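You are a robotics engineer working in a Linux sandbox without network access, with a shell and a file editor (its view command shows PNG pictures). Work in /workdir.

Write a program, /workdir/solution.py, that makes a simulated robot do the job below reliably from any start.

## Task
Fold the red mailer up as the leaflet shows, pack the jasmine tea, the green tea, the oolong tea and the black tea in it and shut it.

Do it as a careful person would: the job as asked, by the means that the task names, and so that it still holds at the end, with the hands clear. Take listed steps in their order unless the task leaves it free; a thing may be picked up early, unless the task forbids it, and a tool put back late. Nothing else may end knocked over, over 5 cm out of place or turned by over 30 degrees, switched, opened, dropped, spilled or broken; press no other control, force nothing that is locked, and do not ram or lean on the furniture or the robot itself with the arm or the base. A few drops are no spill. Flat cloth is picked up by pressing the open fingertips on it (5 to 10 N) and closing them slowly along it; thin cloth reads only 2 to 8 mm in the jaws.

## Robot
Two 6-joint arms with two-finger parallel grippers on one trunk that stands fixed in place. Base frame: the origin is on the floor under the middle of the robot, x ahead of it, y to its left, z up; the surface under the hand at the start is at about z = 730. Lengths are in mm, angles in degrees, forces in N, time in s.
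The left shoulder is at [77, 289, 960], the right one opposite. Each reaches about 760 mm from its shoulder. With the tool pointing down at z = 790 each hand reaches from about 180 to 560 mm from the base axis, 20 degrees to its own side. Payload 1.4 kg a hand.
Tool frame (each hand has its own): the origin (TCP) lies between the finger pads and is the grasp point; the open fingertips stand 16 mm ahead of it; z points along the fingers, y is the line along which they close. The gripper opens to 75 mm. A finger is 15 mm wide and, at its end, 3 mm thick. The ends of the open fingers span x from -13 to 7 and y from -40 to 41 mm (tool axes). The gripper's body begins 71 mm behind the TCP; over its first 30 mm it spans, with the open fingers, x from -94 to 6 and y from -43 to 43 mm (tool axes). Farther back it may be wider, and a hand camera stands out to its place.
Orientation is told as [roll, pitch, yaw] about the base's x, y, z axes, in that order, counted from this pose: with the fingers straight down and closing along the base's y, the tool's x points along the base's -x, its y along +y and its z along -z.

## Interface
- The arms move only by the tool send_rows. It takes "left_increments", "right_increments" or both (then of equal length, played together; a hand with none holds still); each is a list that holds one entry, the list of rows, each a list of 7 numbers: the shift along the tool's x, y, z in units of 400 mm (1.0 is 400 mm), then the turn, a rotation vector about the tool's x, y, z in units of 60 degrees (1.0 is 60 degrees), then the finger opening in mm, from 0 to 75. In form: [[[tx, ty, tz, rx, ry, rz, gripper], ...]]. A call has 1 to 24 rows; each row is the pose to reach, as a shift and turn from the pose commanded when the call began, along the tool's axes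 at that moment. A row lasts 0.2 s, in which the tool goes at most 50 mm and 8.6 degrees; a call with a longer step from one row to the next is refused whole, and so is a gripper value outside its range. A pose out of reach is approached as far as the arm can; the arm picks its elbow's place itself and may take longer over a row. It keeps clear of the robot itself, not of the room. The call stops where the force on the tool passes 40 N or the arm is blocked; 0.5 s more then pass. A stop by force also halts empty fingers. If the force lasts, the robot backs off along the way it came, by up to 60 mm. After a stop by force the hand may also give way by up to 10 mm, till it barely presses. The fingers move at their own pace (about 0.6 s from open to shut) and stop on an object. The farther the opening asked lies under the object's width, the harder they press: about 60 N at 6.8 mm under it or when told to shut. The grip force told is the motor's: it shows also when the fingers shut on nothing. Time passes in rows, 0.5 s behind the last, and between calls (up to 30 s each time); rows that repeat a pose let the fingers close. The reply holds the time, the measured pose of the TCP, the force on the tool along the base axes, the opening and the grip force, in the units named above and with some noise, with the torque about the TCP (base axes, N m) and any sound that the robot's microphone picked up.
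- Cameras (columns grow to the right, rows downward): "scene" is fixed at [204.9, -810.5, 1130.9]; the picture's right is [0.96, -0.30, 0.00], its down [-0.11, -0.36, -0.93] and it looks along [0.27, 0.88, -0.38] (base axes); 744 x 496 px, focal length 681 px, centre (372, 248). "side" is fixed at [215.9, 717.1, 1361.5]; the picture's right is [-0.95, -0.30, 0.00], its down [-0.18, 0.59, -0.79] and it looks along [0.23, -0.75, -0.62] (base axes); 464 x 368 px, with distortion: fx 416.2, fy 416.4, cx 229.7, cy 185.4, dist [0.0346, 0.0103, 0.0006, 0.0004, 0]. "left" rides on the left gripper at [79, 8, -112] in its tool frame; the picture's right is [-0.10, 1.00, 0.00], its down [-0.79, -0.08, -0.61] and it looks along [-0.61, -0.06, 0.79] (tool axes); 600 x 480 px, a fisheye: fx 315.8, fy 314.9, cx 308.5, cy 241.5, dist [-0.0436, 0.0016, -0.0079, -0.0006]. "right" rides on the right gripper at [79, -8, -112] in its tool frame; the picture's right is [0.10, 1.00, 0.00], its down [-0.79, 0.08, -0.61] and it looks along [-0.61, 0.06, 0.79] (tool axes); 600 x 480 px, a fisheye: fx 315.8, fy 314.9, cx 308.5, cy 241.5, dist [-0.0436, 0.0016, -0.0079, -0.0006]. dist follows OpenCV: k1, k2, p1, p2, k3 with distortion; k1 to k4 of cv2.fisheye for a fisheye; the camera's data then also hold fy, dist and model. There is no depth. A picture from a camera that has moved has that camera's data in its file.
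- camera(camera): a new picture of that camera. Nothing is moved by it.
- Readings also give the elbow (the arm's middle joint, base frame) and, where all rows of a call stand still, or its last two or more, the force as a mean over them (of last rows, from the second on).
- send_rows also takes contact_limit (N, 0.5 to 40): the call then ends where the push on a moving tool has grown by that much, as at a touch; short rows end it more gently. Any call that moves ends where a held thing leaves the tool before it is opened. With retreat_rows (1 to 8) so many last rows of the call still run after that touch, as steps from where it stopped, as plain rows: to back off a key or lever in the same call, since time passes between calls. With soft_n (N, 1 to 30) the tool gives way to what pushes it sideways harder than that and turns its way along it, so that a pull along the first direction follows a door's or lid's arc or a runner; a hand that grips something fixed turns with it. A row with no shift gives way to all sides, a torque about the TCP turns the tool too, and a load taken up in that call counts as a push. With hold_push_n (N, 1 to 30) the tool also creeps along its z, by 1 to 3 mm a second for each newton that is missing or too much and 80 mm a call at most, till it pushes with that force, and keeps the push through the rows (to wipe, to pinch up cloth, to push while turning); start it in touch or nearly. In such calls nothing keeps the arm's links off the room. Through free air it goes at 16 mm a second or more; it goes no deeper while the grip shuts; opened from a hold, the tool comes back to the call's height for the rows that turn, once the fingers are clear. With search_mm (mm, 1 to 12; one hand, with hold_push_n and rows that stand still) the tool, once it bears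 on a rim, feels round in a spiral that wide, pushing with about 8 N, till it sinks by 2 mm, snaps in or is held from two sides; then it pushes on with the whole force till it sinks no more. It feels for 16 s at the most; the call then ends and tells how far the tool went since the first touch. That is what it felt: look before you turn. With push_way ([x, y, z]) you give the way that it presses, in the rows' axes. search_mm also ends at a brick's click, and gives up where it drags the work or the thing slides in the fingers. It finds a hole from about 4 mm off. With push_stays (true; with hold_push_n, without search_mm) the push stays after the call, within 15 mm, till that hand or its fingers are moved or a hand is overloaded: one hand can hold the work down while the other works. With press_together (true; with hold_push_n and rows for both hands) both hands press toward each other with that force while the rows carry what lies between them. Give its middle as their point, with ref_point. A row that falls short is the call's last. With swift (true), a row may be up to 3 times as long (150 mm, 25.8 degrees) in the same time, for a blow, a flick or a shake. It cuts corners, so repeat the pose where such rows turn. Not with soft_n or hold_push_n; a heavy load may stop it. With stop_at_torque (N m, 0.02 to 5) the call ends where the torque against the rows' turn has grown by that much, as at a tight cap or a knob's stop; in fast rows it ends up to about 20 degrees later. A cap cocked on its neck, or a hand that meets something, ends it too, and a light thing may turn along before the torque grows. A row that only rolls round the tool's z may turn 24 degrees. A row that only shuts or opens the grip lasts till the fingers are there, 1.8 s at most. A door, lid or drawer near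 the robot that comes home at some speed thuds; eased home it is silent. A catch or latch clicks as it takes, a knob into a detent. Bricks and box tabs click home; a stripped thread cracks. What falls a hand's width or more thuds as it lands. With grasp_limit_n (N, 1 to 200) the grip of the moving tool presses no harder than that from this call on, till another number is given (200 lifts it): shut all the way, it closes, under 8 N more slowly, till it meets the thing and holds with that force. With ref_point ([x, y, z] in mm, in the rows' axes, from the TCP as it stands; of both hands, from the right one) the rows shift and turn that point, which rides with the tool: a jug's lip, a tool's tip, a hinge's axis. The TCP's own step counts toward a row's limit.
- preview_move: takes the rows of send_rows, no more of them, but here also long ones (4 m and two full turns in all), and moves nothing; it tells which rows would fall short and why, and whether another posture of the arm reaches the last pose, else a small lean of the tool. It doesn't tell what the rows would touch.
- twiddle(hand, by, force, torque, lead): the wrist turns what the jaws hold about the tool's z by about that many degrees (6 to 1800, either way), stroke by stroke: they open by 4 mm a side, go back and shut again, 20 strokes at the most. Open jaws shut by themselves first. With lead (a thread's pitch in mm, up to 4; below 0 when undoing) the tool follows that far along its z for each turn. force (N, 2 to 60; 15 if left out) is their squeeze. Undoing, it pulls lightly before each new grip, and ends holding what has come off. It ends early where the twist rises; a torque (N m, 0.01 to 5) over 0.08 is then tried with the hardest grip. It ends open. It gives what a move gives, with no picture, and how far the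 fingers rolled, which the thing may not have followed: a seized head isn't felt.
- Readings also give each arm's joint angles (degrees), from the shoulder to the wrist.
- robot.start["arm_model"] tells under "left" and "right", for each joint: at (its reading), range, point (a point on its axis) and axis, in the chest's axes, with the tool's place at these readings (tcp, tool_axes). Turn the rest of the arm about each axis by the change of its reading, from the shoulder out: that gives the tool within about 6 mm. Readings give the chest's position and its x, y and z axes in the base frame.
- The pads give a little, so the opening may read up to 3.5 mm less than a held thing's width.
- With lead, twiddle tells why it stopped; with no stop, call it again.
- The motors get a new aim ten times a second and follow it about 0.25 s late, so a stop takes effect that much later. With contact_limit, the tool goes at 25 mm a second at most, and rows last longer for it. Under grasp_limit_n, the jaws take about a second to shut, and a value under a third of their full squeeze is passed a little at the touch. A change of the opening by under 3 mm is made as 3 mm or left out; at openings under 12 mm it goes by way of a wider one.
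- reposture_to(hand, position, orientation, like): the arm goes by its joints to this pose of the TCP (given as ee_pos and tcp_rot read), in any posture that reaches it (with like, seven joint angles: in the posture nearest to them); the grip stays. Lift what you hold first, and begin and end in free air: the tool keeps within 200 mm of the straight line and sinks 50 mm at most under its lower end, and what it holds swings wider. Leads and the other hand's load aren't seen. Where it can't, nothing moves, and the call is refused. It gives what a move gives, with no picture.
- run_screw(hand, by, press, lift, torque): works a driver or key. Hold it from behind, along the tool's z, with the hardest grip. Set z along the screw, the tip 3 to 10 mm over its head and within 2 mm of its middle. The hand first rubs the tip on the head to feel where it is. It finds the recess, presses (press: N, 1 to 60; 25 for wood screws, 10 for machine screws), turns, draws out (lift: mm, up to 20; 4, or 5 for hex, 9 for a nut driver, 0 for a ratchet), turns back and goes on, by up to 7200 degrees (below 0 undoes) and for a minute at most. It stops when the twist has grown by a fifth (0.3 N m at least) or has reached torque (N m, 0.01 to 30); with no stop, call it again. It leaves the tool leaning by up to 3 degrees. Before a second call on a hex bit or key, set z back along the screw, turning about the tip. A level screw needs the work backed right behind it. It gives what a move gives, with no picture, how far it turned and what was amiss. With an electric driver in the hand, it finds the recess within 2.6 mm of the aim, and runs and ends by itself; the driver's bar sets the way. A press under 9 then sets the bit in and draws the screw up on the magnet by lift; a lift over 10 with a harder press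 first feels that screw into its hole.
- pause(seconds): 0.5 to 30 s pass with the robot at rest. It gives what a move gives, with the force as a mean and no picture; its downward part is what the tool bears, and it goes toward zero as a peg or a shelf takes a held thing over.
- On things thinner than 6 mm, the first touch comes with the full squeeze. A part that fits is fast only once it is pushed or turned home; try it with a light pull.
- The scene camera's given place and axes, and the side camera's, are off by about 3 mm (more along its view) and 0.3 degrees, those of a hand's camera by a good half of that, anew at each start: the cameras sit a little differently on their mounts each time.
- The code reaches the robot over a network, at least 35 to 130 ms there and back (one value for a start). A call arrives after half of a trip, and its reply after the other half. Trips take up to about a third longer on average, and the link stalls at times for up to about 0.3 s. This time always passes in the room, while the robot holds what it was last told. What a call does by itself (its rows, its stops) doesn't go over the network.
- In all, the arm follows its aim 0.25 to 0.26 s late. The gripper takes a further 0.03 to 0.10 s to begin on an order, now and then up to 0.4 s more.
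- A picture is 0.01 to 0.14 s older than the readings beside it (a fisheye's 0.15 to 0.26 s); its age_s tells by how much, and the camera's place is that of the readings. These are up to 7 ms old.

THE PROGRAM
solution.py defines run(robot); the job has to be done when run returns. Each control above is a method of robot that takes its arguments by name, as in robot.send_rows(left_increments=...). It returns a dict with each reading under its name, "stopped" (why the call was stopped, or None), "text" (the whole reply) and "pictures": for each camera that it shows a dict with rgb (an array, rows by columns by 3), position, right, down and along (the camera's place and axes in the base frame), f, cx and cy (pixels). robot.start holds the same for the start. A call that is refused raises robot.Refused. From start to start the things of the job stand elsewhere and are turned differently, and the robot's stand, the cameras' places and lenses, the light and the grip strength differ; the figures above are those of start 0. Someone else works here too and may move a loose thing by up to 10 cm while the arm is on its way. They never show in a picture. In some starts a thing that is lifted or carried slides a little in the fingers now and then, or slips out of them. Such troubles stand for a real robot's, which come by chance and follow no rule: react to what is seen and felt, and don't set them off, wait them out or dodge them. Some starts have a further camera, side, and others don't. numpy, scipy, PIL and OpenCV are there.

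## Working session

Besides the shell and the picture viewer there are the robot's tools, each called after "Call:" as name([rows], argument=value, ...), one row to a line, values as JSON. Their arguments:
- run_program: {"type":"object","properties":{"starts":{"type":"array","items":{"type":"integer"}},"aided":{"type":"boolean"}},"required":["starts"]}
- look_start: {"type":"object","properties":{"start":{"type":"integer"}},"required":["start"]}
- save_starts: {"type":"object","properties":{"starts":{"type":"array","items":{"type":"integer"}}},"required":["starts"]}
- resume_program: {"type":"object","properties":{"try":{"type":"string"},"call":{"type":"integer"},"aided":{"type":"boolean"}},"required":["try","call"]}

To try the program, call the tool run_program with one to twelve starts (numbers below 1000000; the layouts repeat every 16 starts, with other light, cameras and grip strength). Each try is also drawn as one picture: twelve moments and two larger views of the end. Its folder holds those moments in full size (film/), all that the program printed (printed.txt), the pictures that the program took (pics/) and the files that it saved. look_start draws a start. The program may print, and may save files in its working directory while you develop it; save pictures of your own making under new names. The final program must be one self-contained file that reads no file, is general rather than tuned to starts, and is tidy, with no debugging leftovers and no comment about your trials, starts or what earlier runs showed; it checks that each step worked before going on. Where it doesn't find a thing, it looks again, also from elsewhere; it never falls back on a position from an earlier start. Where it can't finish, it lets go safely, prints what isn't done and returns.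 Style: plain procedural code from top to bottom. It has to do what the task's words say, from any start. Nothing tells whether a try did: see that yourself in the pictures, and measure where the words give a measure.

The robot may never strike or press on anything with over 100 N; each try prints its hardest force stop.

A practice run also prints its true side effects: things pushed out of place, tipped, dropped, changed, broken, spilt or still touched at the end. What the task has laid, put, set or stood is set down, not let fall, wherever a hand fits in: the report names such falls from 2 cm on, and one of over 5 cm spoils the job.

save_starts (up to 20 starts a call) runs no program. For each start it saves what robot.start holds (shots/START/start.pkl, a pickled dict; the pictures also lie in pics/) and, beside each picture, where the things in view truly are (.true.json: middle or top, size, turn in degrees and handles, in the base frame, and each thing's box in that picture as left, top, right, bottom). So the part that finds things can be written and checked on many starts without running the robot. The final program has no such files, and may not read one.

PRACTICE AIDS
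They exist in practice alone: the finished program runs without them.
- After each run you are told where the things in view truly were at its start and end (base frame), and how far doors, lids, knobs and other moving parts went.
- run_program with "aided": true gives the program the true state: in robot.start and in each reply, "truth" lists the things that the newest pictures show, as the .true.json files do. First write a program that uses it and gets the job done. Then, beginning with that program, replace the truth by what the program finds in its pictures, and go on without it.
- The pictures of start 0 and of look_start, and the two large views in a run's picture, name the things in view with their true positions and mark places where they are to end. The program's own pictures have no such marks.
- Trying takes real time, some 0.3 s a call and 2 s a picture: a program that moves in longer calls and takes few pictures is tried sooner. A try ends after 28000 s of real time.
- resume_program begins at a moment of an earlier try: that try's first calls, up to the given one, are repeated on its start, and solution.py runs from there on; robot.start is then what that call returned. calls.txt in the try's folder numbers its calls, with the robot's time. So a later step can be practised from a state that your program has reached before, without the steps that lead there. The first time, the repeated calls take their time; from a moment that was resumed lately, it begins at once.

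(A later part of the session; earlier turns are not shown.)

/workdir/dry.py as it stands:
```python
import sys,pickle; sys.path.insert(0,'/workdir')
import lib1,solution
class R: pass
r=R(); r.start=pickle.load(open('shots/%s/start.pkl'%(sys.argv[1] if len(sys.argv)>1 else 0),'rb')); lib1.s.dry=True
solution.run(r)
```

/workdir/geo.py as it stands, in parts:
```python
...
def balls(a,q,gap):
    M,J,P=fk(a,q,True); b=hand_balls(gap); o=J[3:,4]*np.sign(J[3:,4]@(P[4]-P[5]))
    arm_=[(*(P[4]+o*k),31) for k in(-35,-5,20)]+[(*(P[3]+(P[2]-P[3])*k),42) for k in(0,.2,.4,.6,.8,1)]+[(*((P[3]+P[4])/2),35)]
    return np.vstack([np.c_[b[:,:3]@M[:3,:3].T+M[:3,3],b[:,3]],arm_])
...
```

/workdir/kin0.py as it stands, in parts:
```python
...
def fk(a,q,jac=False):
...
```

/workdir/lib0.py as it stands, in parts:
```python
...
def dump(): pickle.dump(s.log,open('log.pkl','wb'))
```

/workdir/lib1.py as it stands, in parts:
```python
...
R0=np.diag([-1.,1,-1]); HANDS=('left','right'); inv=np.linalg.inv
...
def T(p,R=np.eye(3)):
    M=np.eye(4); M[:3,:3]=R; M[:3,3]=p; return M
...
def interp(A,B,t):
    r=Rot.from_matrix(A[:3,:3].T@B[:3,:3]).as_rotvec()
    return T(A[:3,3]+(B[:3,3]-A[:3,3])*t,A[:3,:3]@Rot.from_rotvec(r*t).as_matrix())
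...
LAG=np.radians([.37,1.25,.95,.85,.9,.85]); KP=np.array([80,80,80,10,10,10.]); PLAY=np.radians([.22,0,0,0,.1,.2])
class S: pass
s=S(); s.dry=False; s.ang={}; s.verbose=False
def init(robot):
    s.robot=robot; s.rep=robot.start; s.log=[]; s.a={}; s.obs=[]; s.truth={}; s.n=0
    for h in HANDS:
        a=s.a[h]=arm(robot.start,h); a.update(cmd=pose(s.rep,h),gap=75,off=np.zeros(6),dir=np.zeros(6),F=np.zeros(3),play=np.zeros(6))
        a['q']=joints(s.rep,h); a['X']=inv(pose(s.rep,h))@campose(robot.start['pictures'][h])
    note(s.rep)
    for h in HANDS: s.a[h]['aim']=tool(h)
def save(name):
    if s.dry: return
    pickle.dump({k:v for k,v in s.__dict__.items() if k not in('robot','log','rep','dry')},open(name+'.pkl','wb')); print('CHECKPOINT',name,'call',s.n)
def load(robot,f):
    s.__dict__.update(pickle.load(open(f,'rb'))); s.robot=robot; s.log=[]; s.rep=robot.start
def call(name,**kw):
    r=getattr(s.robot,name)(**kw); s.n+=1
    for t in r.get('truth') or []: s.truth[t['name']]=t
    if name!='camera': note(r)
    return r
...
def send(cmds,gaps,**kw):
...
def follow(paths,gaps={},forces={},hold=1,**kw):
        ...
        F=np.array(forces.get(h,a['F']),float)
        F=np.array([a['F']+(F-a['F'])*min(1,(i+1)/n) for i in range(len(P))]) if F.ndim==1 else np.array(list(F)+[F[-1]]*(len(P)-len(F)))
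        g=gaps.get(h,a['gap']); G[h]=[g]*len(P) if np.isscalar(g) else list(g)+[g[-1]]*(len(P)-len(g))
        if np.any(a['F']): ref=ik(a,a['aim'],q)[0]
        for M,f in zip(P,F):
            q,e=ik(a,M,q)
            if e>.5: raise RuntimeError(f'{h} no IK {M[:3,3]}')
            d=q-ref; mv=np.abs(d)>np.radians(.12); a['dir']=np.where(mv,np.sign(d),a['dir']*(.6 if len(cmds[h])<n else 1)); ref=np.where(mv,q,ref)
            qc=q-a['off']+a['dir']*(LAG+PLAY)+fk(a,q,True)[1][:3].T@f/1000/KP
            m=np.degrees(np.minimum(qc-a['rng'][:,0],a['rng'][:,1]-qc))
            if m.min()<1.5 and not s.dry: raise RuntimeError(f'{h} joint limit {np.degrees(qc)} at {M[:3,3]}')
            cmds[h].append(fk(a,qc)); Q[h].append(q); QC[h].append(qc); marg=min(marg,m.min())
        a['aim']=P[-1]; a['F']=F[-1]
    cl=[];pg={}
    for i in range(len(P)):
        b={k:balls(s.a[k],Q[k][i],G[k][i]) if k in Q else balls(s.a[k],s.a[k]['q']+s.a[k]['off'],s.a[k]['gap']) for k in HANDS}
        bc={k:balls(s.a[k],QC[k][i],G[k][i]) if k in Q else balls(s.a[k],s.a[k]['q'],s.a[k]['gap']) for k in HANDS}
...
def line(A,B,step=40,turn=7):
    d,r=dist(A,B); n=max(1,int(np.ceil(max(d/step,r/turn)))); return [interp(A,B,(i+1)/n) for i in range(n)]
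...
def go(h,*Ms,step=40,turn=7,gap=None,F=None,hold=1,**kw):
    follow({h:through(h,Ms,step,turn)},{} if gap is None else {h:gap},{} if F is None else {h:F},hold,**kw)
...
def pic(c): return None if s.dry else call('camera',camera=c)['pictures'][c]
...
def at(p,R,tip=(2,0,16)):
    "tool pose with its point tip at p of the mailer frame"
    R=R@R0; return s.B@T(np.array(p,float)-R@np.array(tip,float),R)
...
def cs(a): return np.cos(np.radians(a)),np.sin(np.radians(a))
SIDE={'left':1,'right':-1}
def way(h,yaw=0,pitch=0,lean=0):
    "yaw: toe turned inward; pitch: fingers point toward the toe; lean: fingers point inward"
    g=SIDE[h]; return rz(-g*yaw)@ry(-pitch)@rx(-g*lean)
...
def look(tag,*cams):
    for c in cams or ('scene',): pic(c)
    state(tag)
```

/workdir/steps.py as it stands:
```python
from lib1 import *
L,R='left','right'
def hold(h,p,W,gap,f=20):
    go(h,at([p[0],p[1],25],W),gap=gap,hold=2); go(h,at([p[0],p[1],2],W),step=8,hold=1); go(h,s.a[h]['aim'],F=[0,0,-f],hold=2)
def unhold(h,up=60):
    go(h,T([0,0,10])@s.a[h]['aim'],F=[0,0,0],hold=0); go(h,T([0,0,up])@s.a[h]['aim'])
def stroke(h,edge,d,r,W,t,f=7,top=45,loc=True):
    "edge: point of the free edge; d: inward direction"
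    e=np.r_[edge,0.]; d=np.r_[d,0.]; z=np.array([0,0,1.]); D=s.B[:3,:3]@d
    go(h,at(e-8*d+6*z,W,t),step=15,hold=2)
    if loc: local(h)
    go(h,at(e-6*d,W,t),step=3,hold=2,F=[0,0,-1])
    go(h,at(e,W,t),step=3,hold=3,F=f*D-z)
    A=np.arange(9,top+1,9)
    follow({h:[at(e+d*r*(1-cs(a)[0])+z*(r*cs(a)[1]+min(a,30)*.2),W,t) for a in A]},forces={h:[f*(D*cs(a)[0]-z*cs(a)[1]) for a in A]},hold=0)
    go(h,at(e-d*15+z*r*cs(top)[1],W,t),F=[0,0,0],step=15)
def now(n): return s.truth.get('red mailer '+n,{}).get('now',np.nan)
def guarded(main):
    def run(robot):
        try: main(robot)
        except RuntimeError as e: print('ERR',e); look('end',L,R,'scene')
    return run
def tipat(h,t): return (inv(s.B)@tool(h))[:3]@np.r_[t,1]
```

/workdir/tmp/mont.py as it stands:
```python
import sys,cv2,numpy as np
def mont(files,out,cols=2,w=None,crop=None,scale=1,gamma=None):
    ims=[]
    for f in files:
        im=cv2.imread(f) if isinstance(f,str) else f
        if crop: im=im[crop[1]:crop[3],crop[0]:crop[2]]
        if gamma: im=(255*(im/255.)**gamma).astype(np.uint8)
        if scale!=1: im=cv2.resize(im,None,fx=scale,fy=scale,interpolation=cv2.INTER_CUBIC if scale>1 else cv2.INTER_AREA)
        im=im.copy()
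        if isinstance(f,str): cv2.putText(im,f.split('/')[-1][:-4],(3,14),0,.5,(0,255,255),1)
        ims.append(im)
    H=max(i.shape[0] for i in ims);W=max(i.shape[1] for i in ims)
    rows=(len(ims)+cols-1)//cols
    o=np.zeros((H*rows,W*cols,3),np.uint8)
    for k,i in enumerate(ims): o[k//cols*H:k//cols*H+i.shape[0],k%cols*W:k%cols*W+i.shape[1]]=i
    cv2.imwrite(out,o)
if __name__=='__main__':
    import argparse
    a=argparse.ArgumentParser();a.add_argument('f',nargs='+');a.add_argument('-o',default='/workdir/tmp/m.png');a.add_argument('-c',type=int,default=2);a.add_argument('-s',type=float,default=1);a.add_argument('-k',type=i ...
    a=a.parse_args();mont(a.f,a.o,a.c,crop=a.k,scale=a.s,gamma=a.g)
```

```bash
cd /workdir; cat > solution.py <<'E'
import sys,os; sys.path.insert(0,'/workdir')
from steps import *
@guarded
def run(robot):
    load(robot,'/workdir/runs/022_start0/c3.pkl'); s.verbose=False
    U=174; z=np.array([0,0,1.]); D=s.B[:3,1]
    first=True
    for lean,f,dn,step in [(18,6,3,1),(18,4,1.5,1),(18,3,1.5,1),(18,9,3,1),(18,6,3,3),(18,4,1.5,3),(18,9,3,3),(10,4,1.5,1),(10,6,3,3),(25,4,1.5,1),(25,6,3,3),(0,4,1.5,1)]:
        W=way(R,0,25,lean); t=(7,3,16)
        go(R,at([U,-142,12],W,t),gap=0,F=[0,0,0],hold=2)
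        go(R,at([U,-135,0],W,t),step=6,hold=2,F=[0,0,-dn]); a=tipat(R,t)
        if first: pic(R)
        go(R,at([U,-131,0],W,t),step=3,hold=3,F=f*D-dn*z); b=tipat(R,t)
        if first or f==9 and step==1: pic(R)
        out=[]
        for k in range(3):
            H=np.arange(step,3.1,step)+3*k
            follow({R:[at([U,-131,k],W,t) for k in H]},forces={R:f*D},hold=0)
            out.append('%.1f/%.1f/%.1f'%(*tipat(R,t)[1:],now('right lid wing')*.88))
        if not s.dry: call('pause',seconds=3)
        out.append('%.1f/%.1f/%.1f'%(*tipat(R,t)[1:],now('right lid wing')*.88))
        if first: pic(R)
        first=False
        print(lean,f,step,a[1:],b[1:],*out)
E
python3 dry.py 0 | grep marg
```

```text
(no output)
```

Call:
resume_program(try="022_start0", call=45, aided=true)

```text
start 0: the program ran to its end; ended at 184 s after 88 calls; force stops 0; side effects: present left dust is still touched; present right dust is still touched; picture: runs/025_start0/film.png
truly, at the start (base frame, mm): red mailer middle [413.0, -2.0, 731.0], turned -88.0 degrees; jasmine tea middle [325.0, 313.0, 740.0], turned -120.0 degrees; red mailer inside top [417.0, -2.0, 732.0], turned -88.0 degrees; green tea middle [300.0, -216.0, 740.0], turned 145.0 degrees; oolong tea middle [523.0, 220.0, 740.0], turned 164.0 degrees; black tea middle [454.0, -304.0, 740.0], turned 18.0 degrees; red mailer right inner wall middle [420.0, -187.0, 731.0], turned to 0.0 degrees (shut 90.0, open 0.0); red mailer right front ear middle [333.0, -119.0, 731.0], turned to -0.0 degrees (shut 90.0, open 0.0); red mailer right wall top middle [419.0, -155.0, 731.0], turned to 0.0 degrees (shut 90.0, open 0.0); red mailer right outer wall middle [418.0, -123.0, 731.0],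 turned to -0.0 degrees (shut 90.0, open 0.0); red mailer left front ear middle [325.0, 109.0, 731.0], turned to -0.0 degrees (shut 90.0, open 0.0); red mailer left outer wall middle [408.0, 119.0, 731.0], turned to -0.0 degrees (shut 90.0, open 0.0); red mailer front wall middle [328.0, -5.0, 731.0], turned to 0.0 degrees (shut 90.0, open 0.0); red mailer left wall top middle [407.0, 151.0, 731.0], turned to 0.0 degrees (shut 90.0, open 0.0); red mailer left inner wall middle [406.0, 183.0, 731.0], turned to 0.0 degrees (shut 90.0, open 0.0); red mailer right back ear middle [501.0, -113.0, 731.0], turned to 0.0 degrees (shut 90.0, open 0.0)
truly, at the end (base frame, mm): red mailer middle [414.0, -2.0, 731.0], turned -88.0 degrees; jasmine tea middle [325.0, 313.0, 740.0], turned -120.0 degrees; red mailer inside top [418.0, -2.0, 733.0], turned -88.0 degrees; green tea middle [300.0, -216.0, 740.0], turned 145.0 degrees; oolong tea middle [523.0, 220.0, 740.0], turned 164.0 degrees; black tea middle [454.0, -304.0, 740.0], turned 18.0 degrees; red mailer left lid wing middle [581.0, 108.0, 731.0], turned to -0.0 degrees (shut 90.0, open 0.0); red mailer right lid wing middle [588.0, -100.0, 732.0], turned to 1.2 degrees (shut 90.0, open 0.0); red mailer left back ear middle [494.0, 115.0, 731.0], turned to 0.1 degrees (shut 90.0, open 0.0); red mailer right back ear middle [502.0, -113.0, 731.0], turned to 0.0 degrees (shut 90.0, open 0.0); red mailer lid middle [583.0, 4.0, 731.0], turned to 0.1 degrees (shut 90.0, open 0.0); red mailer back wall middle [499.0, 1.0, 731.0], turned to -0.1 degrees (shut 90.0, open 0.0); red mailer tuck flap middle [664.0, 7.0, 731.0], turned to 0.0 degrees (shut 90.0, open 0.0); red mailer left outer wall middle [409.0, 120.0, 731.0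], turned to 0.0 degrees (shut 90.0, open 0.0); red mailer right outer wall middle [418.0, -123.0, 731.0], turned to -0.0 degrees (shut 90.0, open 0.0); red mailer right wall top middle [419.0, -155.0, 731.0], turned to -0.0 degrees (shut 90.0, open 0.0)
truly, parts that move: red mailer right inner wall turns from 90 (shut) to 0 (open) degrees: 0 at the start, 0 to 0 on the way, 0 at the end; red mailer right front ear turns from 90 (shut) to 0 (open) degrees: -0 at the start, -0 to -0 on the way, -0 at the end; red mailer right wall top turns from 90 (shut) to 0 (open) degrees: 0 at the start, 0 to 0 on the way, -0 at the end; red mailer right outer wall turns from 90 (shut) to 0 (open) degrees: -0 at the start, -0 to -0 on the way, -0 at the end; red mailer left front ear turns from 90 (shut) to 0 (open) degrees: -0 at the start, -0 to -0 on the way, -0 at the end; red mailer left outer wall turns from 90 (shut) to 0 (open) degrees: -0 at the start, -0 to -0 on the way, 0 at the end; red mailer front wall turns from 90 (shut) to 0 (open) degrees: 0 at the start, 0 to 0 on the way, 0 at the end; red mailer left wall top turns from 90 (shut) to 0 (open) degrees: 0 at the start, 0 to 0 on the way, 0 at the end
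18 6 1 [-137.7   -1.3] [-128.3   -0.3] -128.2/1.7/0.0 -128.2/1.9/0.1 -128.2/2.3/0.2 -128.2/2.6/0.5
18 4 1 [-143.3   -1. ] [-129.4   -0.3] -129.4/1.7/0.4 -129.4/1.8/0.4 -129.4/2.2/0.6 -129.4/2.4/1.1
18 3 1 [-141.4   -0.5] [-130.2   -0.1] -130.1/1.3/1.1 -130.1/1.6/1.1 -130.1/1.8/1.2 -130.1/2.1/1.6
18 9 1 [-144.5   -1.1] [-127.1   -0.2] -127.0/1.9/0.5 -127.0/2.2/0.6 -127.0/2.9/1.2 -127.0/3.3/1.7
18 6 3 [-141.7   -1.1] [-128.4   -0.5] -128.0/1.8/1.2 -128.0/2.1/1.2 -128.0/2.3/1.3 -128.0/2.8/1.7
18 4 3 [-140.6   -0.7] [-129.3   -0.4] -129.3/1.8/0.9 -129.3/2.2/1.0 -129.2/2.2/1.1 -129.2/2.7/1.3
18 9 3 [-143.8   -1.3] [-127.3   -0.3] -127.1/2.4/1.1 -127.1/2.9/1.2 -127.1/2.9/1.3 -127.1/3.3/1.8
10 4 1 [-138.3   -1.3] [-128.6   -0.7] -128.4/1.1/0.8 -128.5/1.5/1.0 -128.5/2.0/1.2 -128.5/2.4/1.8
10 6 3 [-139.4   -1.4] [-128.2   -0.9] -127.9/1.3/1.1 -127.9/1.7/1.2 -127.9/2.0/1.3 -127.9/2.4/1.7
25 4 1 [-137.    -0.6] [-130.3    0.8] -130.2/2.1/1.1 -130.2/2.3/1.1 -130.2/2.6/1.2 -130.2/2.7/1.5
25 6 3 [-140.8   -1. ] [-129.     0.3] -129.0/2.4/0.5 -128.9/2.8/0.6 -128.9/3.0/0.7 -128.9/3.5/1.2
0 4 1 [-137.5   -1.8] [-128.4   -1.6] -128.2/0.3/0.2 -128.2/0.5/0.3 -128.2/1.1/0.4 -128.2/1.7/1.1
```

```bash
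cd /workdir; cat >> steps.py <<'E'
def lag(h): a=s.a[h]; return np.degrees(ik(a,a['cmd'],a['q'])[0]-a['q']).round(2).tolist()
def jerr(h): a=s.a[h]; q=a['q']+a['off']+a['play']; return np.degrees(ik(a,a['aim'],q)[0]-q).round(2).tolist()
E
cat > solution.py <<'E'
import sys,os; sys.path.insert(0,'/workdir')
from steps import *
@guarded
def run(robot):
    load(robot,'/workdir/runs/022_start0/c3.pkl'); s.verbose=False
    U=174; z=np.array([0,0,1.]); D=s.B[:3,1]
    for V,f in [(-145,0),(-131,4)]:
        W=way(R,0,25,18); t=(7,3,16)
        go(R,at([U,V-11,12],W,t),gap=0,F=[0,0,0],hold=2)
        go(R,at([U,V-4,0],W,t),step=6,hold=2,F=[0,0,-2])
        go(R,at([U,V,0],W,t),step=3,hold=3,F=f*D-2*z); print('push',tipat(R,t),lag(R))
        for k in range(1,8):
            follow({R:[at([U,V,3*k],W,t)]},forces={R:f*D},hold=0)
            print(3*k,tipat(R,t),now('right lid wing'),lag(R),s.a[R]['dir'])
E
python3 dry.py 0 | grep marg;  python3 tmp/mont.py $(ls runs/025_start0/pics/*right.png | tail -4) -c 4 -k 270 160 350 240 -s 4.5
```

```text
(no output)
```

Call:
resume_program(try="022_start0", call=45, aided=true)

```text
start 0: the program ran to its end; ended at 70 s after 20 calls; force stops 0; side effects: present left dust is still touched; picture: runs/026_start0/film.png
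truly, at the start (base frame, mm): red mailer middle [413.0, -2.0, 731.0], turned -88.0 degrees; jasmine tea middle [325.0, 313.0, 740.0], turned -120.0 degrees; red mailer inside top [417.0, -2.0, 732.0], turned -88.0 degrees; green tea middle [300.0, -216.0, 740.0], turned 145.0 degrees; oolong tea middle [523.0, 220.0, 740.0], turned 164.0 degrees; black tea middle [454.0, -304.0, 740.0], turned 18.0 degrees; red mailer right inner wall middle [420.0, -187.0, 731.0], turned to 0.0 degrees (shut 90.0, open 0.0); red mailer right front ear middle [333.0, -119.0, 731.0], turned to -0.0 degrees (shut 90.0, open 0.0); red mailer right wall top middle [419.0, -155.0, 731.0], turned to 0.0 degrees (shut 90.0, open 0.0); red mailer right outer wall middle [418.0, -123.0, 731.0], turned to -0.0 degrees (shut 90.0, open 0.0); red mailer left front ear middle [325.0, 109.0, 731.0], turned to -0.0 degrees (shut 90.0, open 0.0); red mailer left outer wall middle [408.0, 119.0, 731.0], turned to -0.0 degrees (shut 90.0, open 0.0); red mailer front wall middle [328.0, -5.0, 731.0], turned to 0.0 degrees (shut 90.0, open 0.0); red mailer left wall top middle [407.0, 151.0, 731.0], turned to 0.0 degrees (shut 90.0, open 0.0); red mailer left inner wall middle [406.0, 183.0, 731.0], turned to 0.0 degrees (shut 90.0, open 0.0); red mailer right back ear middle [501.0, -113.0, 731.0], turned to 0.0 degrees (shut 90.0, open 0.0)
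truly, at the end (base frame, mm): red mailer middle [413.0, -2.0, 731.0], turned -88.0 degrees; jasmine tea middle [325.0, 313.0, 740.0], turned -120.0 degrees; red mailer inside top [417.0, -2.0, 733.0], turned -88.0 degrees; green tea middle [300.0, -216.0, 740.0], turned 145.0 degrees; oolong tea middle [523.0, 220.0, 740.0], turned 164.0 degrees; black tea middle [454.0, -304.0, 740.0], turned 18.0 degrees; red mailer left lid wing middle [580.0, 108.0, 731.0], turned to -0.0 degrees (shut 90.0, open 0.0); red mailer right lid wing middle [588.0, -100.0, 731.0], turned to 0.4 degrees (shut 90.0, open 0.0); red mailer left back ear middle [493.0, 115.0, 731.0], turned to 0.0 degrees (shut 90.0, open 0.0); red mailer right back ear middle [501.0, -113.0, 731.0], turned to 0.0 degrees (shut 90.0, open 0.0); red mailer lid middle [583.0, 4.0, 731.0], turned to 0.1 degrees (shut 90.0, open 0.0); red mailer back wall middle [499.0, 1.0, 731.0], turned to -0.1 degrees (shut 90.0, open 0.0); red mailer tuck flap middle [664.0, 7.0, 731.0], turned to 0.0 degrees (shut 90.0, open 0.0); red mailer right outer wall middle [418.0, -123.0, 731.0], turned to 0.0 degrees (shut 90.0, open 0.0); red mailer left outer wall middle [409.0, 119.0, 731.0], turned to -0.0 degrees (shut 90.0, open 0.0); red mailer right wall top middle [419.0, -155.0, 731.0], turned to -0.0 degrees (shut 90.0, open 0.0)
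truly, parts that move: red mailer right inner wall turns from 90 (shut) to 0 (open) degrees: 0 at the start, 0 to 0 on the way, -0 at the end; red mailer right front ear turns from 90 (shut) to 0 (open) degrees: -0 at the start, -0 to -0 on the way, -0 at the end; red mailer right wall top turns from 90 (shut) to 0 (open) degrees: 0 at the start, 0 to 0 on the way, -0 at the end; red mailer right outer wall turns from 90 (shut) to 0 (open) degrees: -0 at the start, -0 to -0 on the way, 0 at the end; red mailer left front ear turns from 90 (shut) to 0 (open) degrees: -0 at the start, -0 to -0 on the way, -0 at the end; red mailer left outer wall turns from 90 (shut) to 0 (open) degrees: -0 at the start, -0 to -0 on the way, -0 at the end; red mailer front wall turns from 90 (shut) to 0 (open) degrees: 0 at the start, 0 to 0 on the way, 0 at the end; red mailer left wall top turns from 90 (shut) to 0 (open) degrees: 0 at the start, 0 to 0 on the way, 0 at the end
push [ 167.4 -151.8   -1.1] [0.88, 2.4, -1.06, -1.03, 1.14, 0.81]
3 [ 167.8 -149.6    1.4] -0.0 [0.41, -0.96, -1.07, -0.39, 0.22, 0.52] [ 0.6 -1.  -0.6  1.   0.6  0.6]
6 [ 172.5 -147.8    4.9] -0.0 [0.62, -0.78, -0.99, -1.25, -0.92, 0.28] [ 1.  -0.6 -1.  -1.  -1.   0.4]
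9 [ 173.6 -146.7    6. ] -0.0 [0.54, -1.54, -0.66, -0.3, -0.45, 0.16] [ 1.  -1.  -0.6 -0.6 -0.6  0.2]
12 [ 173.4 -146.     6.5] -0.0 [0.47, -1.84, -1.07, 1.35, -0.3, 0.1] [ 1.  -1.  -1.   1.  -0.4  0.1]
15 [ 174.  -145.9    8.7] -0.0 [0.24, -1.9, -1.2, 1.74, -0.18, 0.07] [ 0.6 -1.  -1.   1.  -0.2  0.1]
18 [ 173.  -146.1    9.9] -0.0 [0.17, -2.08, -1.2, 1.64, -0.06, -0.01] [ 0.4 -1.  -1.   1.  -0.1  0. ]
21 [ 173.4 -146.    13.5] -0.0 [0.14, -2.05, -1.13, 1.62, 0.0, 0.03] [ 0.2 -1.  -1.   1.  -0.1  0. ]
push [ 169.1 -129.7   -0.3] [1.69, 2.18, -1.02, -1.24, -2.24, 1.48]
3 [ 170.  -129.5    1.7] 0.0 [1.5, -1.26, -1.04, -0.53, -3.03, 1.25] [ 0.6 -1.  -0.6  1.   0.6  0.6]
6 [ 170.1 -129.5    2.1] 0.1 [1.37, -1.57, -0.83, -0.21, -3.26, 1.01] [ 0.4 -1.  -0.4  1.   0.4  0.4]
9 [ 169.9 -129.5    2.4] 0.2 [1.29, -1.83, -0.81, 0.18, -3.4, 0.87] [ 0.2 -1.  -0.2  1.   0.2  0.2]
12 [ 169.8 -129.6    2.6] 0.3 [1.25, -2.11, -0.87, 0.58, -3.48, 0.78] [ 0.1 -1.  -0.1  1.   0.1  0.1]
15 [ 169.4 -129.6    2.8] 0.4 [1.23, -2.41, -0.85, 0.81, -3.46, 0.82] [ 0.1 -1.  -0.1  1.   0.1  0.1]
18 [ 166.2 -121.8    7.7] 0.4 [0.8, -2.38, -0.71, 0.44, -1.8, 0.75] [ 0. -1. -0.  1.  0.  0.]
21 [ 164.6 -115.4   10.5] 0.4 [0.4, -2.48, -0.79, 0.77, -0.88, 0.79] [ 0. -1. -0.  1.  0.  0.]
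```

View /workdir/tmp/m.png

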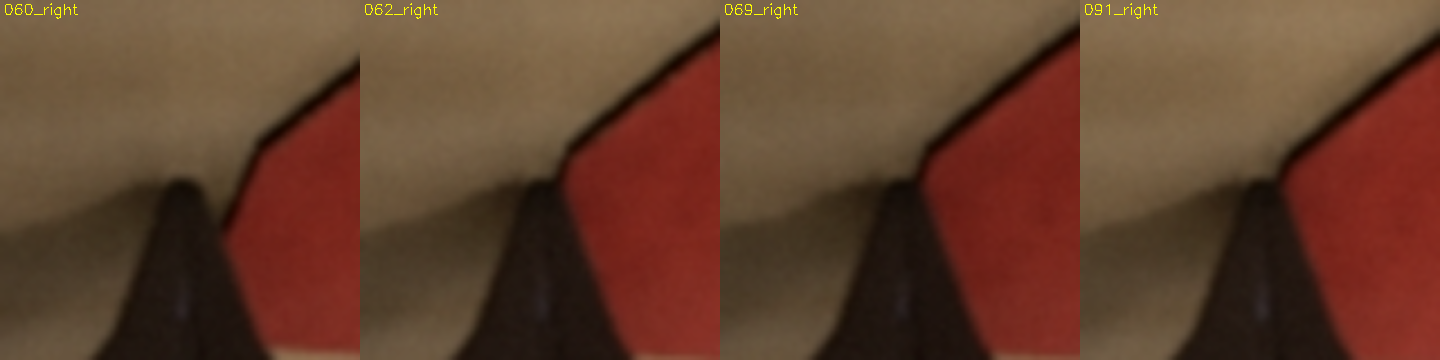

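```bash
cd /workdir
cat > solution.py <<'E'
import sys,os; sys.path.insert(0,'/workdir')
from steps import *
@guarded
def run(robot):
    init(robot); rng=np.random.default_rng(int(robot.start['left_ee_pos'][0])); data=[]; s.B=np.eye(4)
    q={h:s.a[h]['q'].copy() for h in HANDS}
    for k in range(45):
        path={}
        for h in HANDS:
            g=SIDE[h]; a=s.a[h]
            while True:
                M=T([rng.uniform(260,560),g*rng.uniform(170,330),rng.uniform(850,930)],way(h,rng.uniform(-20,70),rng.uniform(-15,50),rng.uniform(-10,40))@R0)
                if k%3: M=interp(a['cmd'],M,.3)
                qq,e=ik(a,M,q[h])
                if e<.1 and np.degrees(np.minimum(qq-a['rng'][:,0],a['rng'][:,1]-qq)).min()>8 and balls(a,qq,75)[:,0].max()<570: break
            path[h]=(M,qq)
        n=max(len(line(s.a[h]['cmd'],path[h][0])) for h in HANDS)
        q0={h:s.a[h]['q'].copy() for h in HANDS}
        send({h:[fk(s.a[h],q[h]+(path[h][1]-q[h])*min(1,(i+1)/n)) for i in range(n+1)] for h in HANDS},{h:[75]*(n+1) for h in HANDS})
        for h in HANDS:
            data.append((h,q0[h],s.a[h]['q'].copy(),path[h][1])); q[h]=path[h][1]
        pickle.dump((data,s.a),open('fr.pkl','wb'))
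E
python3 -c "import solution"
```

```text
(no output)
```

Call:
run_program(starts=[0,3], aided=true)

```text
start 0: the program ran to its end; ended at 73 s after 45 calls; force stops 0; side effects: none; picture: runs/027_start0/film.png
truly, at the start (base frame, mm): red mailer middle [413.0, -2.0, 731.0], turned -88.0 degrees; jasmine tea middle [325.0, 313.0, 740.0], turned -120.0 degrees; red mailer inside top [417.0, -2.0, 732.0], turned -88.0 degrees; green tea middle [300.0, -216.0, 740.0], turned 145.0 degrees; oolong tea middle [523.0, 220.0, 740.0], turned 164.0 degrees; black tea middle [454.0, -304.0, 740.0], turned 18.0 degrees; red mailer right inner wall middle [420.0, -187.0, 731.0], turned to 0.0 degrees (shut 90.0, open 0.0); red mailer right front ear middle [333.0, -119.0, 731.0], turned to -0.0 degrees (shut 90.0, open 0.0); red mailer right wall top middle [419.0, -155.0, 731.0], turned to 0.0 degrees (shut 90.0, open 0.0); red mailer right outer wall middle [418.0, -123.0, 731.0], turned to -0.0 degrees (shut 90.0, open 0.0); red mailer left front ear middle [325.0, 109.0, 731.0], turned to -0.0 degrees (shut 90.0, open 0.0); red mailer left outer wall middle [408.0, 119.0, 731.0], turned to -0.0 degrees (shut 90.0, open 0.0); red mailer front wall middle [328.0, -5.0, 731.0], turned to 0.0 degrees (shut 90.0, open 0.0); red mailer left wall top middle [407.0, 151.0, 731.0], turned to 0.0 degrees (shut 90.0, open 0.0); red mailer left inner wall middle [406.0, 183.0, 731.0], turned to 0.0 degrees (shut 90.0, open 0.0); red mailer right back ear middle [501.0, -113.0, 731.0], turned to 0.0 degrees (shut 90.0, open 0.0)
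truly, at the end (base frame, mm): red mailer middle [413.0, -2.0, 731.0], turned -88.0 degrees; jasmine tea middle [325.0, 313.0, 740.0], turned -120.0 degrees; red mailer inside top [417.0, -2.0, 732.0], turned -88.0 degrees; green tea middle [300.0, -216.0, 740.0], turned 145.0 degrees; oolong tea middle [523.0, 220.0, 740.0], turned 164.0 degrees; black tea middle [454.0, -304.0, 740.0], turned 18.0 degrees; red mailer right inner wall middle [420.0, -187.0, 731.0], turned to 0.0 degrees (shut 90.0, open 0.0); red mailer right wall top middle [419.0, -155.0, 731.0], turned to 0.0 degrees (shut 90.0, open 0.0); red mailer right outer wall middle [418.0, -123.0, 731.0], turned to -0.0 degrees (shut 90.0, open 0.0); red mailer right back ear middle [501.0, -113.0, 731.0], turned to 0.0 degrees (shut 90.0, open 0.0); red mailer left inner wall middle [406.0, 183.0, 731.0], turned to 0.0 degrees (shut 90.0, open 0.0); red mailer right front ear middle [333.0, -119.0, 731.0], turned to -0.0 degrees (shut 90.0, open 0.0); red mailer left wall top middle [407.0, 151.0, 731.0], turned to 0.0 degrees (shut 90.0, open 0.0); red mailer left outer wall middle [408.0, 119.0, 731.0], turned to -0.0 degrees (shut 90.0, open 0.0); red mailer left front ear middle [325.0, 109.0, 731.0], turned to -0.0 degrees (shut 90.0, open 0.0); red mailer right lid wing middle [588.0, -99.0, 731.0], turned to 0.0 degrees (shut 90.0, open 0.0)
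truly, parts that move: red mailer right inner wall turns from 90 (shut) to 0 (open) degrees: 0 at the start, 0 to 0 on the way, 0 at the end; red mailer right front ear turns from 90 (shut) to 0 (open) degrees: -0 at the start, -0 to -0 on the way, -0 at the end; red mailer right wall top turns from 90 (shut) to 0 (open) degrees: 0 at the start, 0 to 0 on the way, 0 at the end; red mailer right outer wall turns from 90 (shut) to 0 (open) degrees: -0 at the start, -0 to -0 on the way, -0 at the end; red mailer left front ear turns from 90 (shut) to 0 (open) degrees: -0 at the start, -0 to -0 on the way, -0 at the end; red mailer left outer wall turns from 90 (shut) to 0 (open) degrees: -0 at the start, -0 to -0 on the way, -0 at the end; red mailer front wall turns from 90 (shut) to 0 (open) degrees: 0 at the start, 0 to 0 on the way, 0 at the end; red mailer left wall top turns from 90 (shut) to 0 (open) degrees: 0 at the start, 0 to 0 on the way, 0 at the end

start 3: the program ran to its end; ended at 75 s after 45 calls; force stops 0; side effects: none; picture: runs/027_start3/film.png
truly, at the start (base frame, mm): red mailer middle [396.0, 21.0, 731.0], turned -90.0 degrees; jasmine tea middle [573.0, 353.0, 740.0], turned -98.0 degrees; red mailer inside top [400.0, 21.0, 732.0], turned -90.0 degrees; green tea middle [296.0, -237.0, 740.0], turned -1.0 degrees; oolong tea middle [545.0, 238.0, 740.0], turned -115.0 degrees; black tea middle [443.0, -276.0, 740.0], turned -45.0 degrees; red mailer left outer wall middle [396.0, 142.0, 731.0], turned to -0.0 degrees (shut 90.0, open 0.0); red mailer right inner wall middle [397.0, -164.0, 731.0], turned to 0.0 degrees (shut 90.0, open 0.0); red mailer left wall top middle [396.0, 174.0, 731.0], turned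 to 0.0 degrees (shut 90.0, open 0.0); red mailer right wall top middle [397.0, -133.0, 731.0], turned to 0.0 degrees (shut 90.0, open 0.0); red mailer left front ear middle [312.0, 135.0, 731.0], turned to -0.0 degrees (shut 90.0, open 0.0); red mailer right outer wall middle [397.0, -101.0, 731.0], turned to -0.0 degrees (shut 90.0, open 0.0); red mailer left inner wall middle [396.0, 206.0, 731.0], turned to 0.0 degrees (shut 90.0, open 0.0); red mailer right front ear middle [313.0, -93.0, 731.0], turned to -0.0 degrees (shut 90.0, open 0.0); red mailer left back ear middle [480.0, 135.0, 731.0], turned to 0.0 degrees (shut 90.0, open 0.0); red mailer right back ear middle [481.0, -93.0, 731.0], turned to 0.0 degrees (shut 90.0, open 0.0)
truly, at the end (base frame, mm): red mailer middle [396.0, 21.0, 731.0], turned -90.0 degrees; jasmine tea middle [573.0, 353.0, 740.0], turned -98.0 degrees; red mailer inside top [400.0, 21.0, 732.0], turned -90.0 degrees; green tea middle [296.0, -237.0, 740.0], turned -1.0 degrees; oolong tea middle [545.0, 238.0, 740.0], turned -115.0 degrees; black tea middle [443.0, -276.0, 740.0], turned -45.0 degrees; red mailer left inner wall middle [396.0, 206.0, 731.0], turned to 0.0 degrees (shut 90.0, open 0.0); red mailer left wall top middle [396.0, 174.0, 731.0], turned to 0.0 degrees (shut 90.0, open 0.0); red mailer left outer wall middle [396.0, 142.0, 731.0], turned to -0.0 degrees (shut 90.0, open 0.0); red mailer left back ear middle [480.0, 135.0, 731.0], turned to 0.0 degrees (shut 90.0, open 0.0); red mailer right inner wall middle [397.0, -164.0, 731.0], turned to 0.0 degrees (shut 90.0, open 0.0); red mailer left front ear middle [312.0, 135.0, 731.0], turned to -0.0 degrees (shut 90.0, open 0.0); red mailer right wall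 top middle [397.0, -133.0, 731.0], turned to 0.0 degrees (shut 90.0, open 0.0); red mailer right front ear middle [313.0, -93.0, 731.0], turned to -0.0 degrees (shut 90.0, open 0.0); red mailer left lid wing middle [567.0, 125.0, 731.0], turned to 0.0 degrees (shut 90.0, open 0.0); red mailer right outer wall middle [397.0, -101.0, 731.0], turned to -0.0 degrees (shut 90.0, open 0.0)
truly, parts that move: red mailer left outer wall turns from 90 (shut) to 0 (open) degrees: -0 at the start, -0 to -0 on the way, -0 at the end; red mailer right inner wall turns from 90 (shut) to 0 (open) degrees: 0 at the start, 0 to 0 on the way, 0 at the end; red mailer left wall top turns from 90 (shut) to 0 (open) degrees: 0 at the start, 0 to 0 on the way, 0 at the end; red mailer right wall top turns from 90 (shut) to 0 (open) degrees: 0 at the start, 0 to 0 on the way, 0 at the end; red mailer left front ear turns from 90 (shut) to 0 (open) degrees: -0 at the start, -0 to -0 on the way, -0 at the end; red mailer right outer wall turns from 90 (shut) to 0 (open) degrees: -0 at the start, -0 to -0 on the way, -0 at the end; red mailer left inner wall turns from 90 (shut) to 0 (open) degrees: 0 at the start, 0 to 0 on the way, 0 at the end; red mailer right front ear turns from 90 (shut) to 0 (open) degrees: -0 at the start, -0 to -0 on the way, -0 at the end
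```

```bash
cd /workdir; cat > tmp/fr.py <<'E'
import sys,pickle; sys.path.insert(0,'/workdir')
from lib1 import *
def grav(a,q):
    M,J,P=fk(a,q,True); A=J[3:].T
    pts=[((P[1]+P[2])/2,1,1.2),((P[2]+P[3])/2,2,1.0),(P[3],2,.0),(P[4],3,.8),(M[:3]@[-35,0,-110,1],5,1.0)]
    return np.array([[m*9.81*np.cross(A[i],p-P[i])[2]/1000 if i<=k else 0 for p,k,m in pts] for i in range(6)])
np.set_printoptions(precision=2)
for f in ('027_start0','027_start3'):
    data,A=pickle.load(open(f'runs/{f}/fr.pkl','rb'))
    for h in HANDS:
        D=[d for d in data if d[0]==h]; mv=np.degrees([d[2]-d[1] for d in D]); lag=np.degrees([d[3]-d[2] for d in D]); G=np.array([grav(A[h],d[2]).sum(1) for d in D])
        out=[]
        for j in range(6):
            k=abs(mv[:,j])>1.5; sg=np.sign(mv[k,j]); g=G[k,j]
            X=np.c_[sg,sg*abs(g),g] if j else sg[:,None]
            c=np.linalg.lstsq(X,lag[k,j],rcond=None)[0]; out.append(f'j{j+1} {c} sd {np.std(X@c-lag[k,j]):.2f} g {g.min():.1f}..{g.max():.1f}')
        print(f,h,*out,sep='\n   ')
E
python3 tmp/fr.py
```

```text
027_start0
   left
   j1 [0.46] sd 0.12 g 0.0..0.0
   j2 [0.11 0.12 0.01] sd 0.17 g -11.3..-2.0
   j3 [0.14 0.14 0.03] sd 0.23 g -7.0..-4.6
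   j4 [0.87 0.33 0.07] sd 0.20 g -1.3..0.5
   j5 [0.96 0.48 0.79] sd 0.22 g -0.3..0.2
   j6 [ 1.05 -3.13 -0.75] sd 0.24 g -0.0..0.0
027_start0
   right
   j1 [0.47] sd 0.11 g 0.0..0.0
   j2 [0.38 0.09 0.02] sd 0.15 g -10.5..-1.1
   j3 [0.45 0.1  0.03] sd 0.20 g -7.1..-5.1
   j4 [0.98 0.22 0.02] sd 0.27 g -1.5..0.2
   j5 [0.92 1.17 0.43] sd 0.14 g -0.4..0.1
   j6 [ 1.05 -0.55  1.9 ] sd 0.21 g -0.0..0.1
027_start3
   left
   j1 [0.36] sd 0.17 g 0.0..0.0
   j2 [0.38 0.1  0.03] sd 0.20 g -11.3..-2.9
   j3 [0.73 0.05 0.01] sd 0.31 g -6.6..-5.1
   j4 [ 1.09  0.18 -0.05] sd 0.43 g -1.4..0.2
   j5 [0.92 1.44 0.33] sd 0.21 g -0.4..0.1
   j6 [1.01 1.47 2.88] sd 0.27 g -0.0..0.0
027_start3
   right
   j1 [0.28] sd 0.18 g 0.0..0.0
   j2 [0.46 0.09 0.02] sd 0.25 g -11.7..-2.5
   j3 [0.27 0.14 0.04] sd 0.23 g -6.4..-4.7
   j4 [ 0.86  0.06 -0.14] sd 0.24 g -1.4..0.5
   j5 [0.96 0.85 0.61] sd 0.19 g -0.3..0.0
   j6 [ 1.06  2.33 -1.16] sd 0.24 g -0.0..0.1
```

```bash
cd /workdir; python3 - <<'E'
t=open('lib1.py').read()
t=t.replace("class S: pass","""def drag(a,q):
    M,J,P=fk(a,q,True); pts=[((P[1]+P[2])/2,1,1.2),((P[2]+P[3])/2,2,1.0),(P[4],3,.8),(M[:3]@[-35,0,-110,1],5,1.0)]
    g=[sum(m*np.cross(J[3:,i],p-P[i])[2]/102 for p,k,m in pts if i<=k) for i in range(6)]
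    return np.radians([.4,.35,.3,.9,.95,1.]+np.abs(g)*[0,.1,.11,.25,1,0])
class S: pass""")
t=t.replace("a['dir']*(LAG+PLAY)","a['dir']*(drag(a,q)+PLAY)")
open('lib1.py','w').write(t)
E
cat > solution.py <<'E'
import sys,os; sys.path.insert(0,'/workdir')
from steps import *
@guarded
def run(robot):
    load(robot,'/workdir/runs/022_start0/c3.pkl'); s.verbose=False
    U=178; z=np.array([0,0,1.]); D=s.B[:3,1]
    for lean,gap in [(-8,0),(0,0),(6,0),(12,0),(0,75),(-1,40)]:
      out=[]
      for f in (4,7,10):
        W=way(R,0,25,lean); t=(7,-gap/2 if gap else 3,16)
        go(R,at([U,-142,12],W,t),gap=gap,F=[0,0,0],hold=2)
        go(R,at([U,-135,0],W,t),step=6,hold=1,F=[0,0,-2])
        go(R,at([U,-131,0],W,t),step=3,hold=2,F=f*D-2*z); b=tipat(R,t)
        follow({R:[at([U,-131,k],W,t) for k in (9,15,9)]},forces={R:[f*D]*3},hold=0) if 0 else follow({R:[at([U,-131,k],W,t) for k in (5,10)]},forces={R:[f*D+2.5*z,f*D]},hold=0)
        c=tipat(R,t); out.append('| %d: %.1f  u%.1f v%.1f w%.1f edge %.1f'%(f,b[2],*(c-b),now('right lid wing')*.88))
      print(lean,gap,*out)
E
python3 dry.py 0 | grep marg
```

```text
(no output)
```

Call:
resume_program(try="022_start0", call=45, aided=true)

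```text
start 0: the program ran to its end; ended at 146 s after 72 calls; force stops 0; side effects: present left dust is still touched; picture: runs/028_start0/film.png
truly, at the start (base frame, mm): red mailer middle [413.0, -2.0, 731.0], turned -88.0 degrees; jasmine tea middle [325.0, 313.0, 740.0], turned -120.0 degrees; red mailer inside top [417.0, -2.0, 732.0], turned -88.0 degrees; green tea middle [300.0, -216.0, 740.0], turned 145.0 degrees; oolong tea middle [523.0, 220.0, 740.0], turned 164.0 degrees; black tea middle [454.0, -304.0, 740.0], turned 18.0 degrees; red mailer right inner wall middle [420.0, -187.0, 731.0], turned to 0.0 degrees (shut 90.0, open 0.0); red mailer right front ear middle [333.0, -119.0, 731.0], turned to -0.0 degrees (shut 90.0, open 0.0); red mailer right wall top middle [419.0, -155.0, 731.0], turned to 0.0 degrees (shut 90.0, open 0.0); red mailer right outer wall middle [418.0, -123.0, 731.0], turned to -0.0 degrees (shut 90.0, open 0.0); red mailer left front ear middle [325.0, 109.0, 731.0], turned to -0.0 degrees (shut 90.0, open 0.0); red mailer left outer wall middle [408.0, 119.0, 731.0], turned to -0.0 degrees (shut 90.0, open 0.0); red mailer front wall middle [328.0, -5.0, 731.0], turned to 0.0 degrees (shut 90.0, open 0.0); red mailer left wall top middle [407.0, 151.0, 731.0], turned to 0.0 degrees (shut 90.0, open 0.0); red mailer left inner wall middle [406.0, 183.0, 731.0], turned to 0.0 degrees (shut 90.0, open 0.0); red mailer right back ear middle [501.0, -113.0, 731.0], turned to 0.0 degrees (shut 90.0, open 0.0)
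truly, at the end (base frame, mm): red mailer middle [417.0, -4.0, 731.0], turned -86.0 degrees; jasmine tea middle [325.0, 313.0, 740.0], turned -120.0 degrees; red mailer inside top [421.0, -4.0, 733.0], turned -86.0 degrees; green tea middle [300.0, -216.0, 740.0], turned 145.0 degrees; oolong tea middle [523.0, 220.0, 740.0], turned 164.0 degrees; black tea middle [454.0, -304.0, 740.0], turned 18.0 degrees; red mailer left lid wing middle [581.0, 110.0, 731.0], turned to -0.0 degrees (shut 90.0, open 0.0); red mailer lid middle [587.0, 7.0, 731.0], turned to 0.0 degrees (shut 90.0, open 0.0); red mailer right lid wing middle [595.0, -97.0, 731.0], turned to 0.2 degrees (shut 90.0, open 0.0); red mailer left back ear middle [494.0, 115.0, 731.0], turned to 0.6 degrees (shut 90.0, open 0.0); red mailer tuck flap middle [667.0, 12.0, 731.0], turned to 0.0 degrees (shut 90.0, open 0.0); red mailer back wall middle [503.0, 1.0, 731.0], turned to -0.0 degrees (shut 90.0, open 0.0); red mailer right back ear middle [509.0, -113.0, 731.0], turned to 0.1 degrees (shut 90.0, open 0.0); red mailer left outer wall middle [410.0, 117.0, 731.0], turned to 0.5 degrees (shut 90.0, open 0.0); red mailer left wall top middle [408.0, 149.0, 732.0], turned to 0.0 degrees (shut 90.0, open 0.0); red mailer left inner wall middle [406.0, 181.0, 732.0], turned to 0.0 degrees (shut 90.0, open 0.0)
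truly, parts that move: red mailer right inner wall turns from 90 (shut) to 0 (open) degrees: 0 at the start, 0 to 0 on the way, 0 at the end; red mailer right front ear turns from 90 (shut) to 0 (open) degrees: -0 at the start, -0 to -0 on the way, -0 at the end; red mailer right wall top turns from 90 (shut) to 0 (open) degrees: 0 at the start, 0 to 0 on the way, -0 at the end; red mailer right outer wall turns from 90 (shut) to 0 (open) degrees: -0 at the start, -0 to 0.1 on the way, 0 at the end; red mailer left front ear turns from 90 (shut) to 0 (open) degrees: -0 at the start, -0 to -0 on the way, -0 at the end; red mailer left outer wall turns from 90 (shut) to 0 (open) degrees: -0 at the start, -0 to 0.5 on the way, 0.5 at the end; red mailer front wall turns from 90 (shut) to 0 (open) degrees: 0 at the start, 0 to 0 on the way, 0 at the end; red mailer left wall top turns from 90 (shut) to 0 (open) degrees: 0 at the start, 0 to 0 on the way, 0 at the end
-8 0 | 4: -2.0  u1.5 v0.5 w11.1 edge 7.2 | 7: -1.8  u1.3 v0.5 w9.5 edge 6.2 | 10: -1.5  u1.1 v0.5 w9.2 edge 6.3
0 0 | 4: -1.7  u1.2 v0.3 w4.9 edge 2.0 | 7: -1.5  u1.5 v0.5 w6.3 edge 3.8 | 10: -1.4  u1.8 v0.8 w9.3 edge 6.4
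6 0 | 4: -1.4  u1.5 v0.3 w6.5 edge 3.1 | 7: -1.3  u1.2 v0.3 w7.2 edge 4.5 | 10: -0.9  u1.7 v0.6 w7.5 edge 4.5
12 0 | 4: -1.0  u1.4 v0.3 w5.3 edge 2.3 | 7: -0.8  u1.3 v0.3 w4.9 edge 2.2 | 10: -0.5  u1.2 v0.7 w5.5 edge 2.6
0 75 | 4: 11.3  u1.4 v0.3 w3.8 edge -0.0 | 7: 11.8  u1.2 v0.4 w3.5 edge -0.0 | 10: 1.0  u-4.1 v61.4 w13.0 edge 2.3
-1 40 | 4: 1.2  u4.6 v11.6 w8.9 edge 0.1 | 7: 1.0  u5.9 v13.6 w11.8 edge 0.1 | 10: 1.7  u8.3 v12.0 w18.7 edge 0.2
```

```bash
cd /workdir; cat >> steps.py <<'E'
Z=np.array([0,0,1.])
def flick(h,e,d,r,W,t,f=7,top=40,name=None):
    "e: point of the free edge, d: inward direction (mailer frame)"
    e=np.r_[e,0.]; d=np.r_[d,0.]; D=s.B[:3,:3]@d
    go(h,at(e-10*d+12*Z,W,t),gap=0,F=[0,0,0],hold=1)
    go(h,at(e-5*d,W,t),step=6,hold=1,F=[0,0,-2])
    go(h,at(e+d,W,t),step=3,hold=2,F=f*D-2*Z)
    A=np.linspace(0,top,6)[1:]
    follow({h:[at(e+d+d*r*(1-cs(a)[0])+Z*(r*cs(a)[1]+2),W,t) for a in A]},forces={h:[f*(D*cs(a)[0]-Z*cs(a)[1]) for a in A]},hold=0)
    k=now(name); p=tipat(h,t)
    go(h,at(e-d*12+Z*r*cs(top)[1],W,t),F=[0,0,0],step=15,hold=0)
    print('flick',k,p,'rest',now(name))
E
cat > solution.py <<'E'
import sys,os; sys.path.insert(0,'/workdir')
from steps import *
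@guarded
def run(robot):
    load(robot,'/workdir/runs/022_start0/c3.pkl'); s.verbose=False
    U=178; D=s.B[:3,1]; t=(7,3,16); r=50.5
    flick(R,(U,-132.5),(0,1),r,way(R,0,25,0),t,name='right lid wing')
    W=way(R,0,25,30)
    go(R,at([U,-142,12],W,t),hold=0); go(R,at([U,-136,1],W,t),step=6,hold=1,F=[0,0,-1])
    for p in [(-128,4),(-120,12),(-110,20),(-98,26),(-85,28)]:
        go(R,at([U,*p],W,t),step=6,hold=0,F=2*D); print(now('right lid wing'),tipat(R,t))
    go(R,at([U,-140,40],W,t),F=[0,0,0]); look('wing',R,'scene')
    save('c3')
E
python3 dry.py 0 | grep marg
```

```text
(no output)
```

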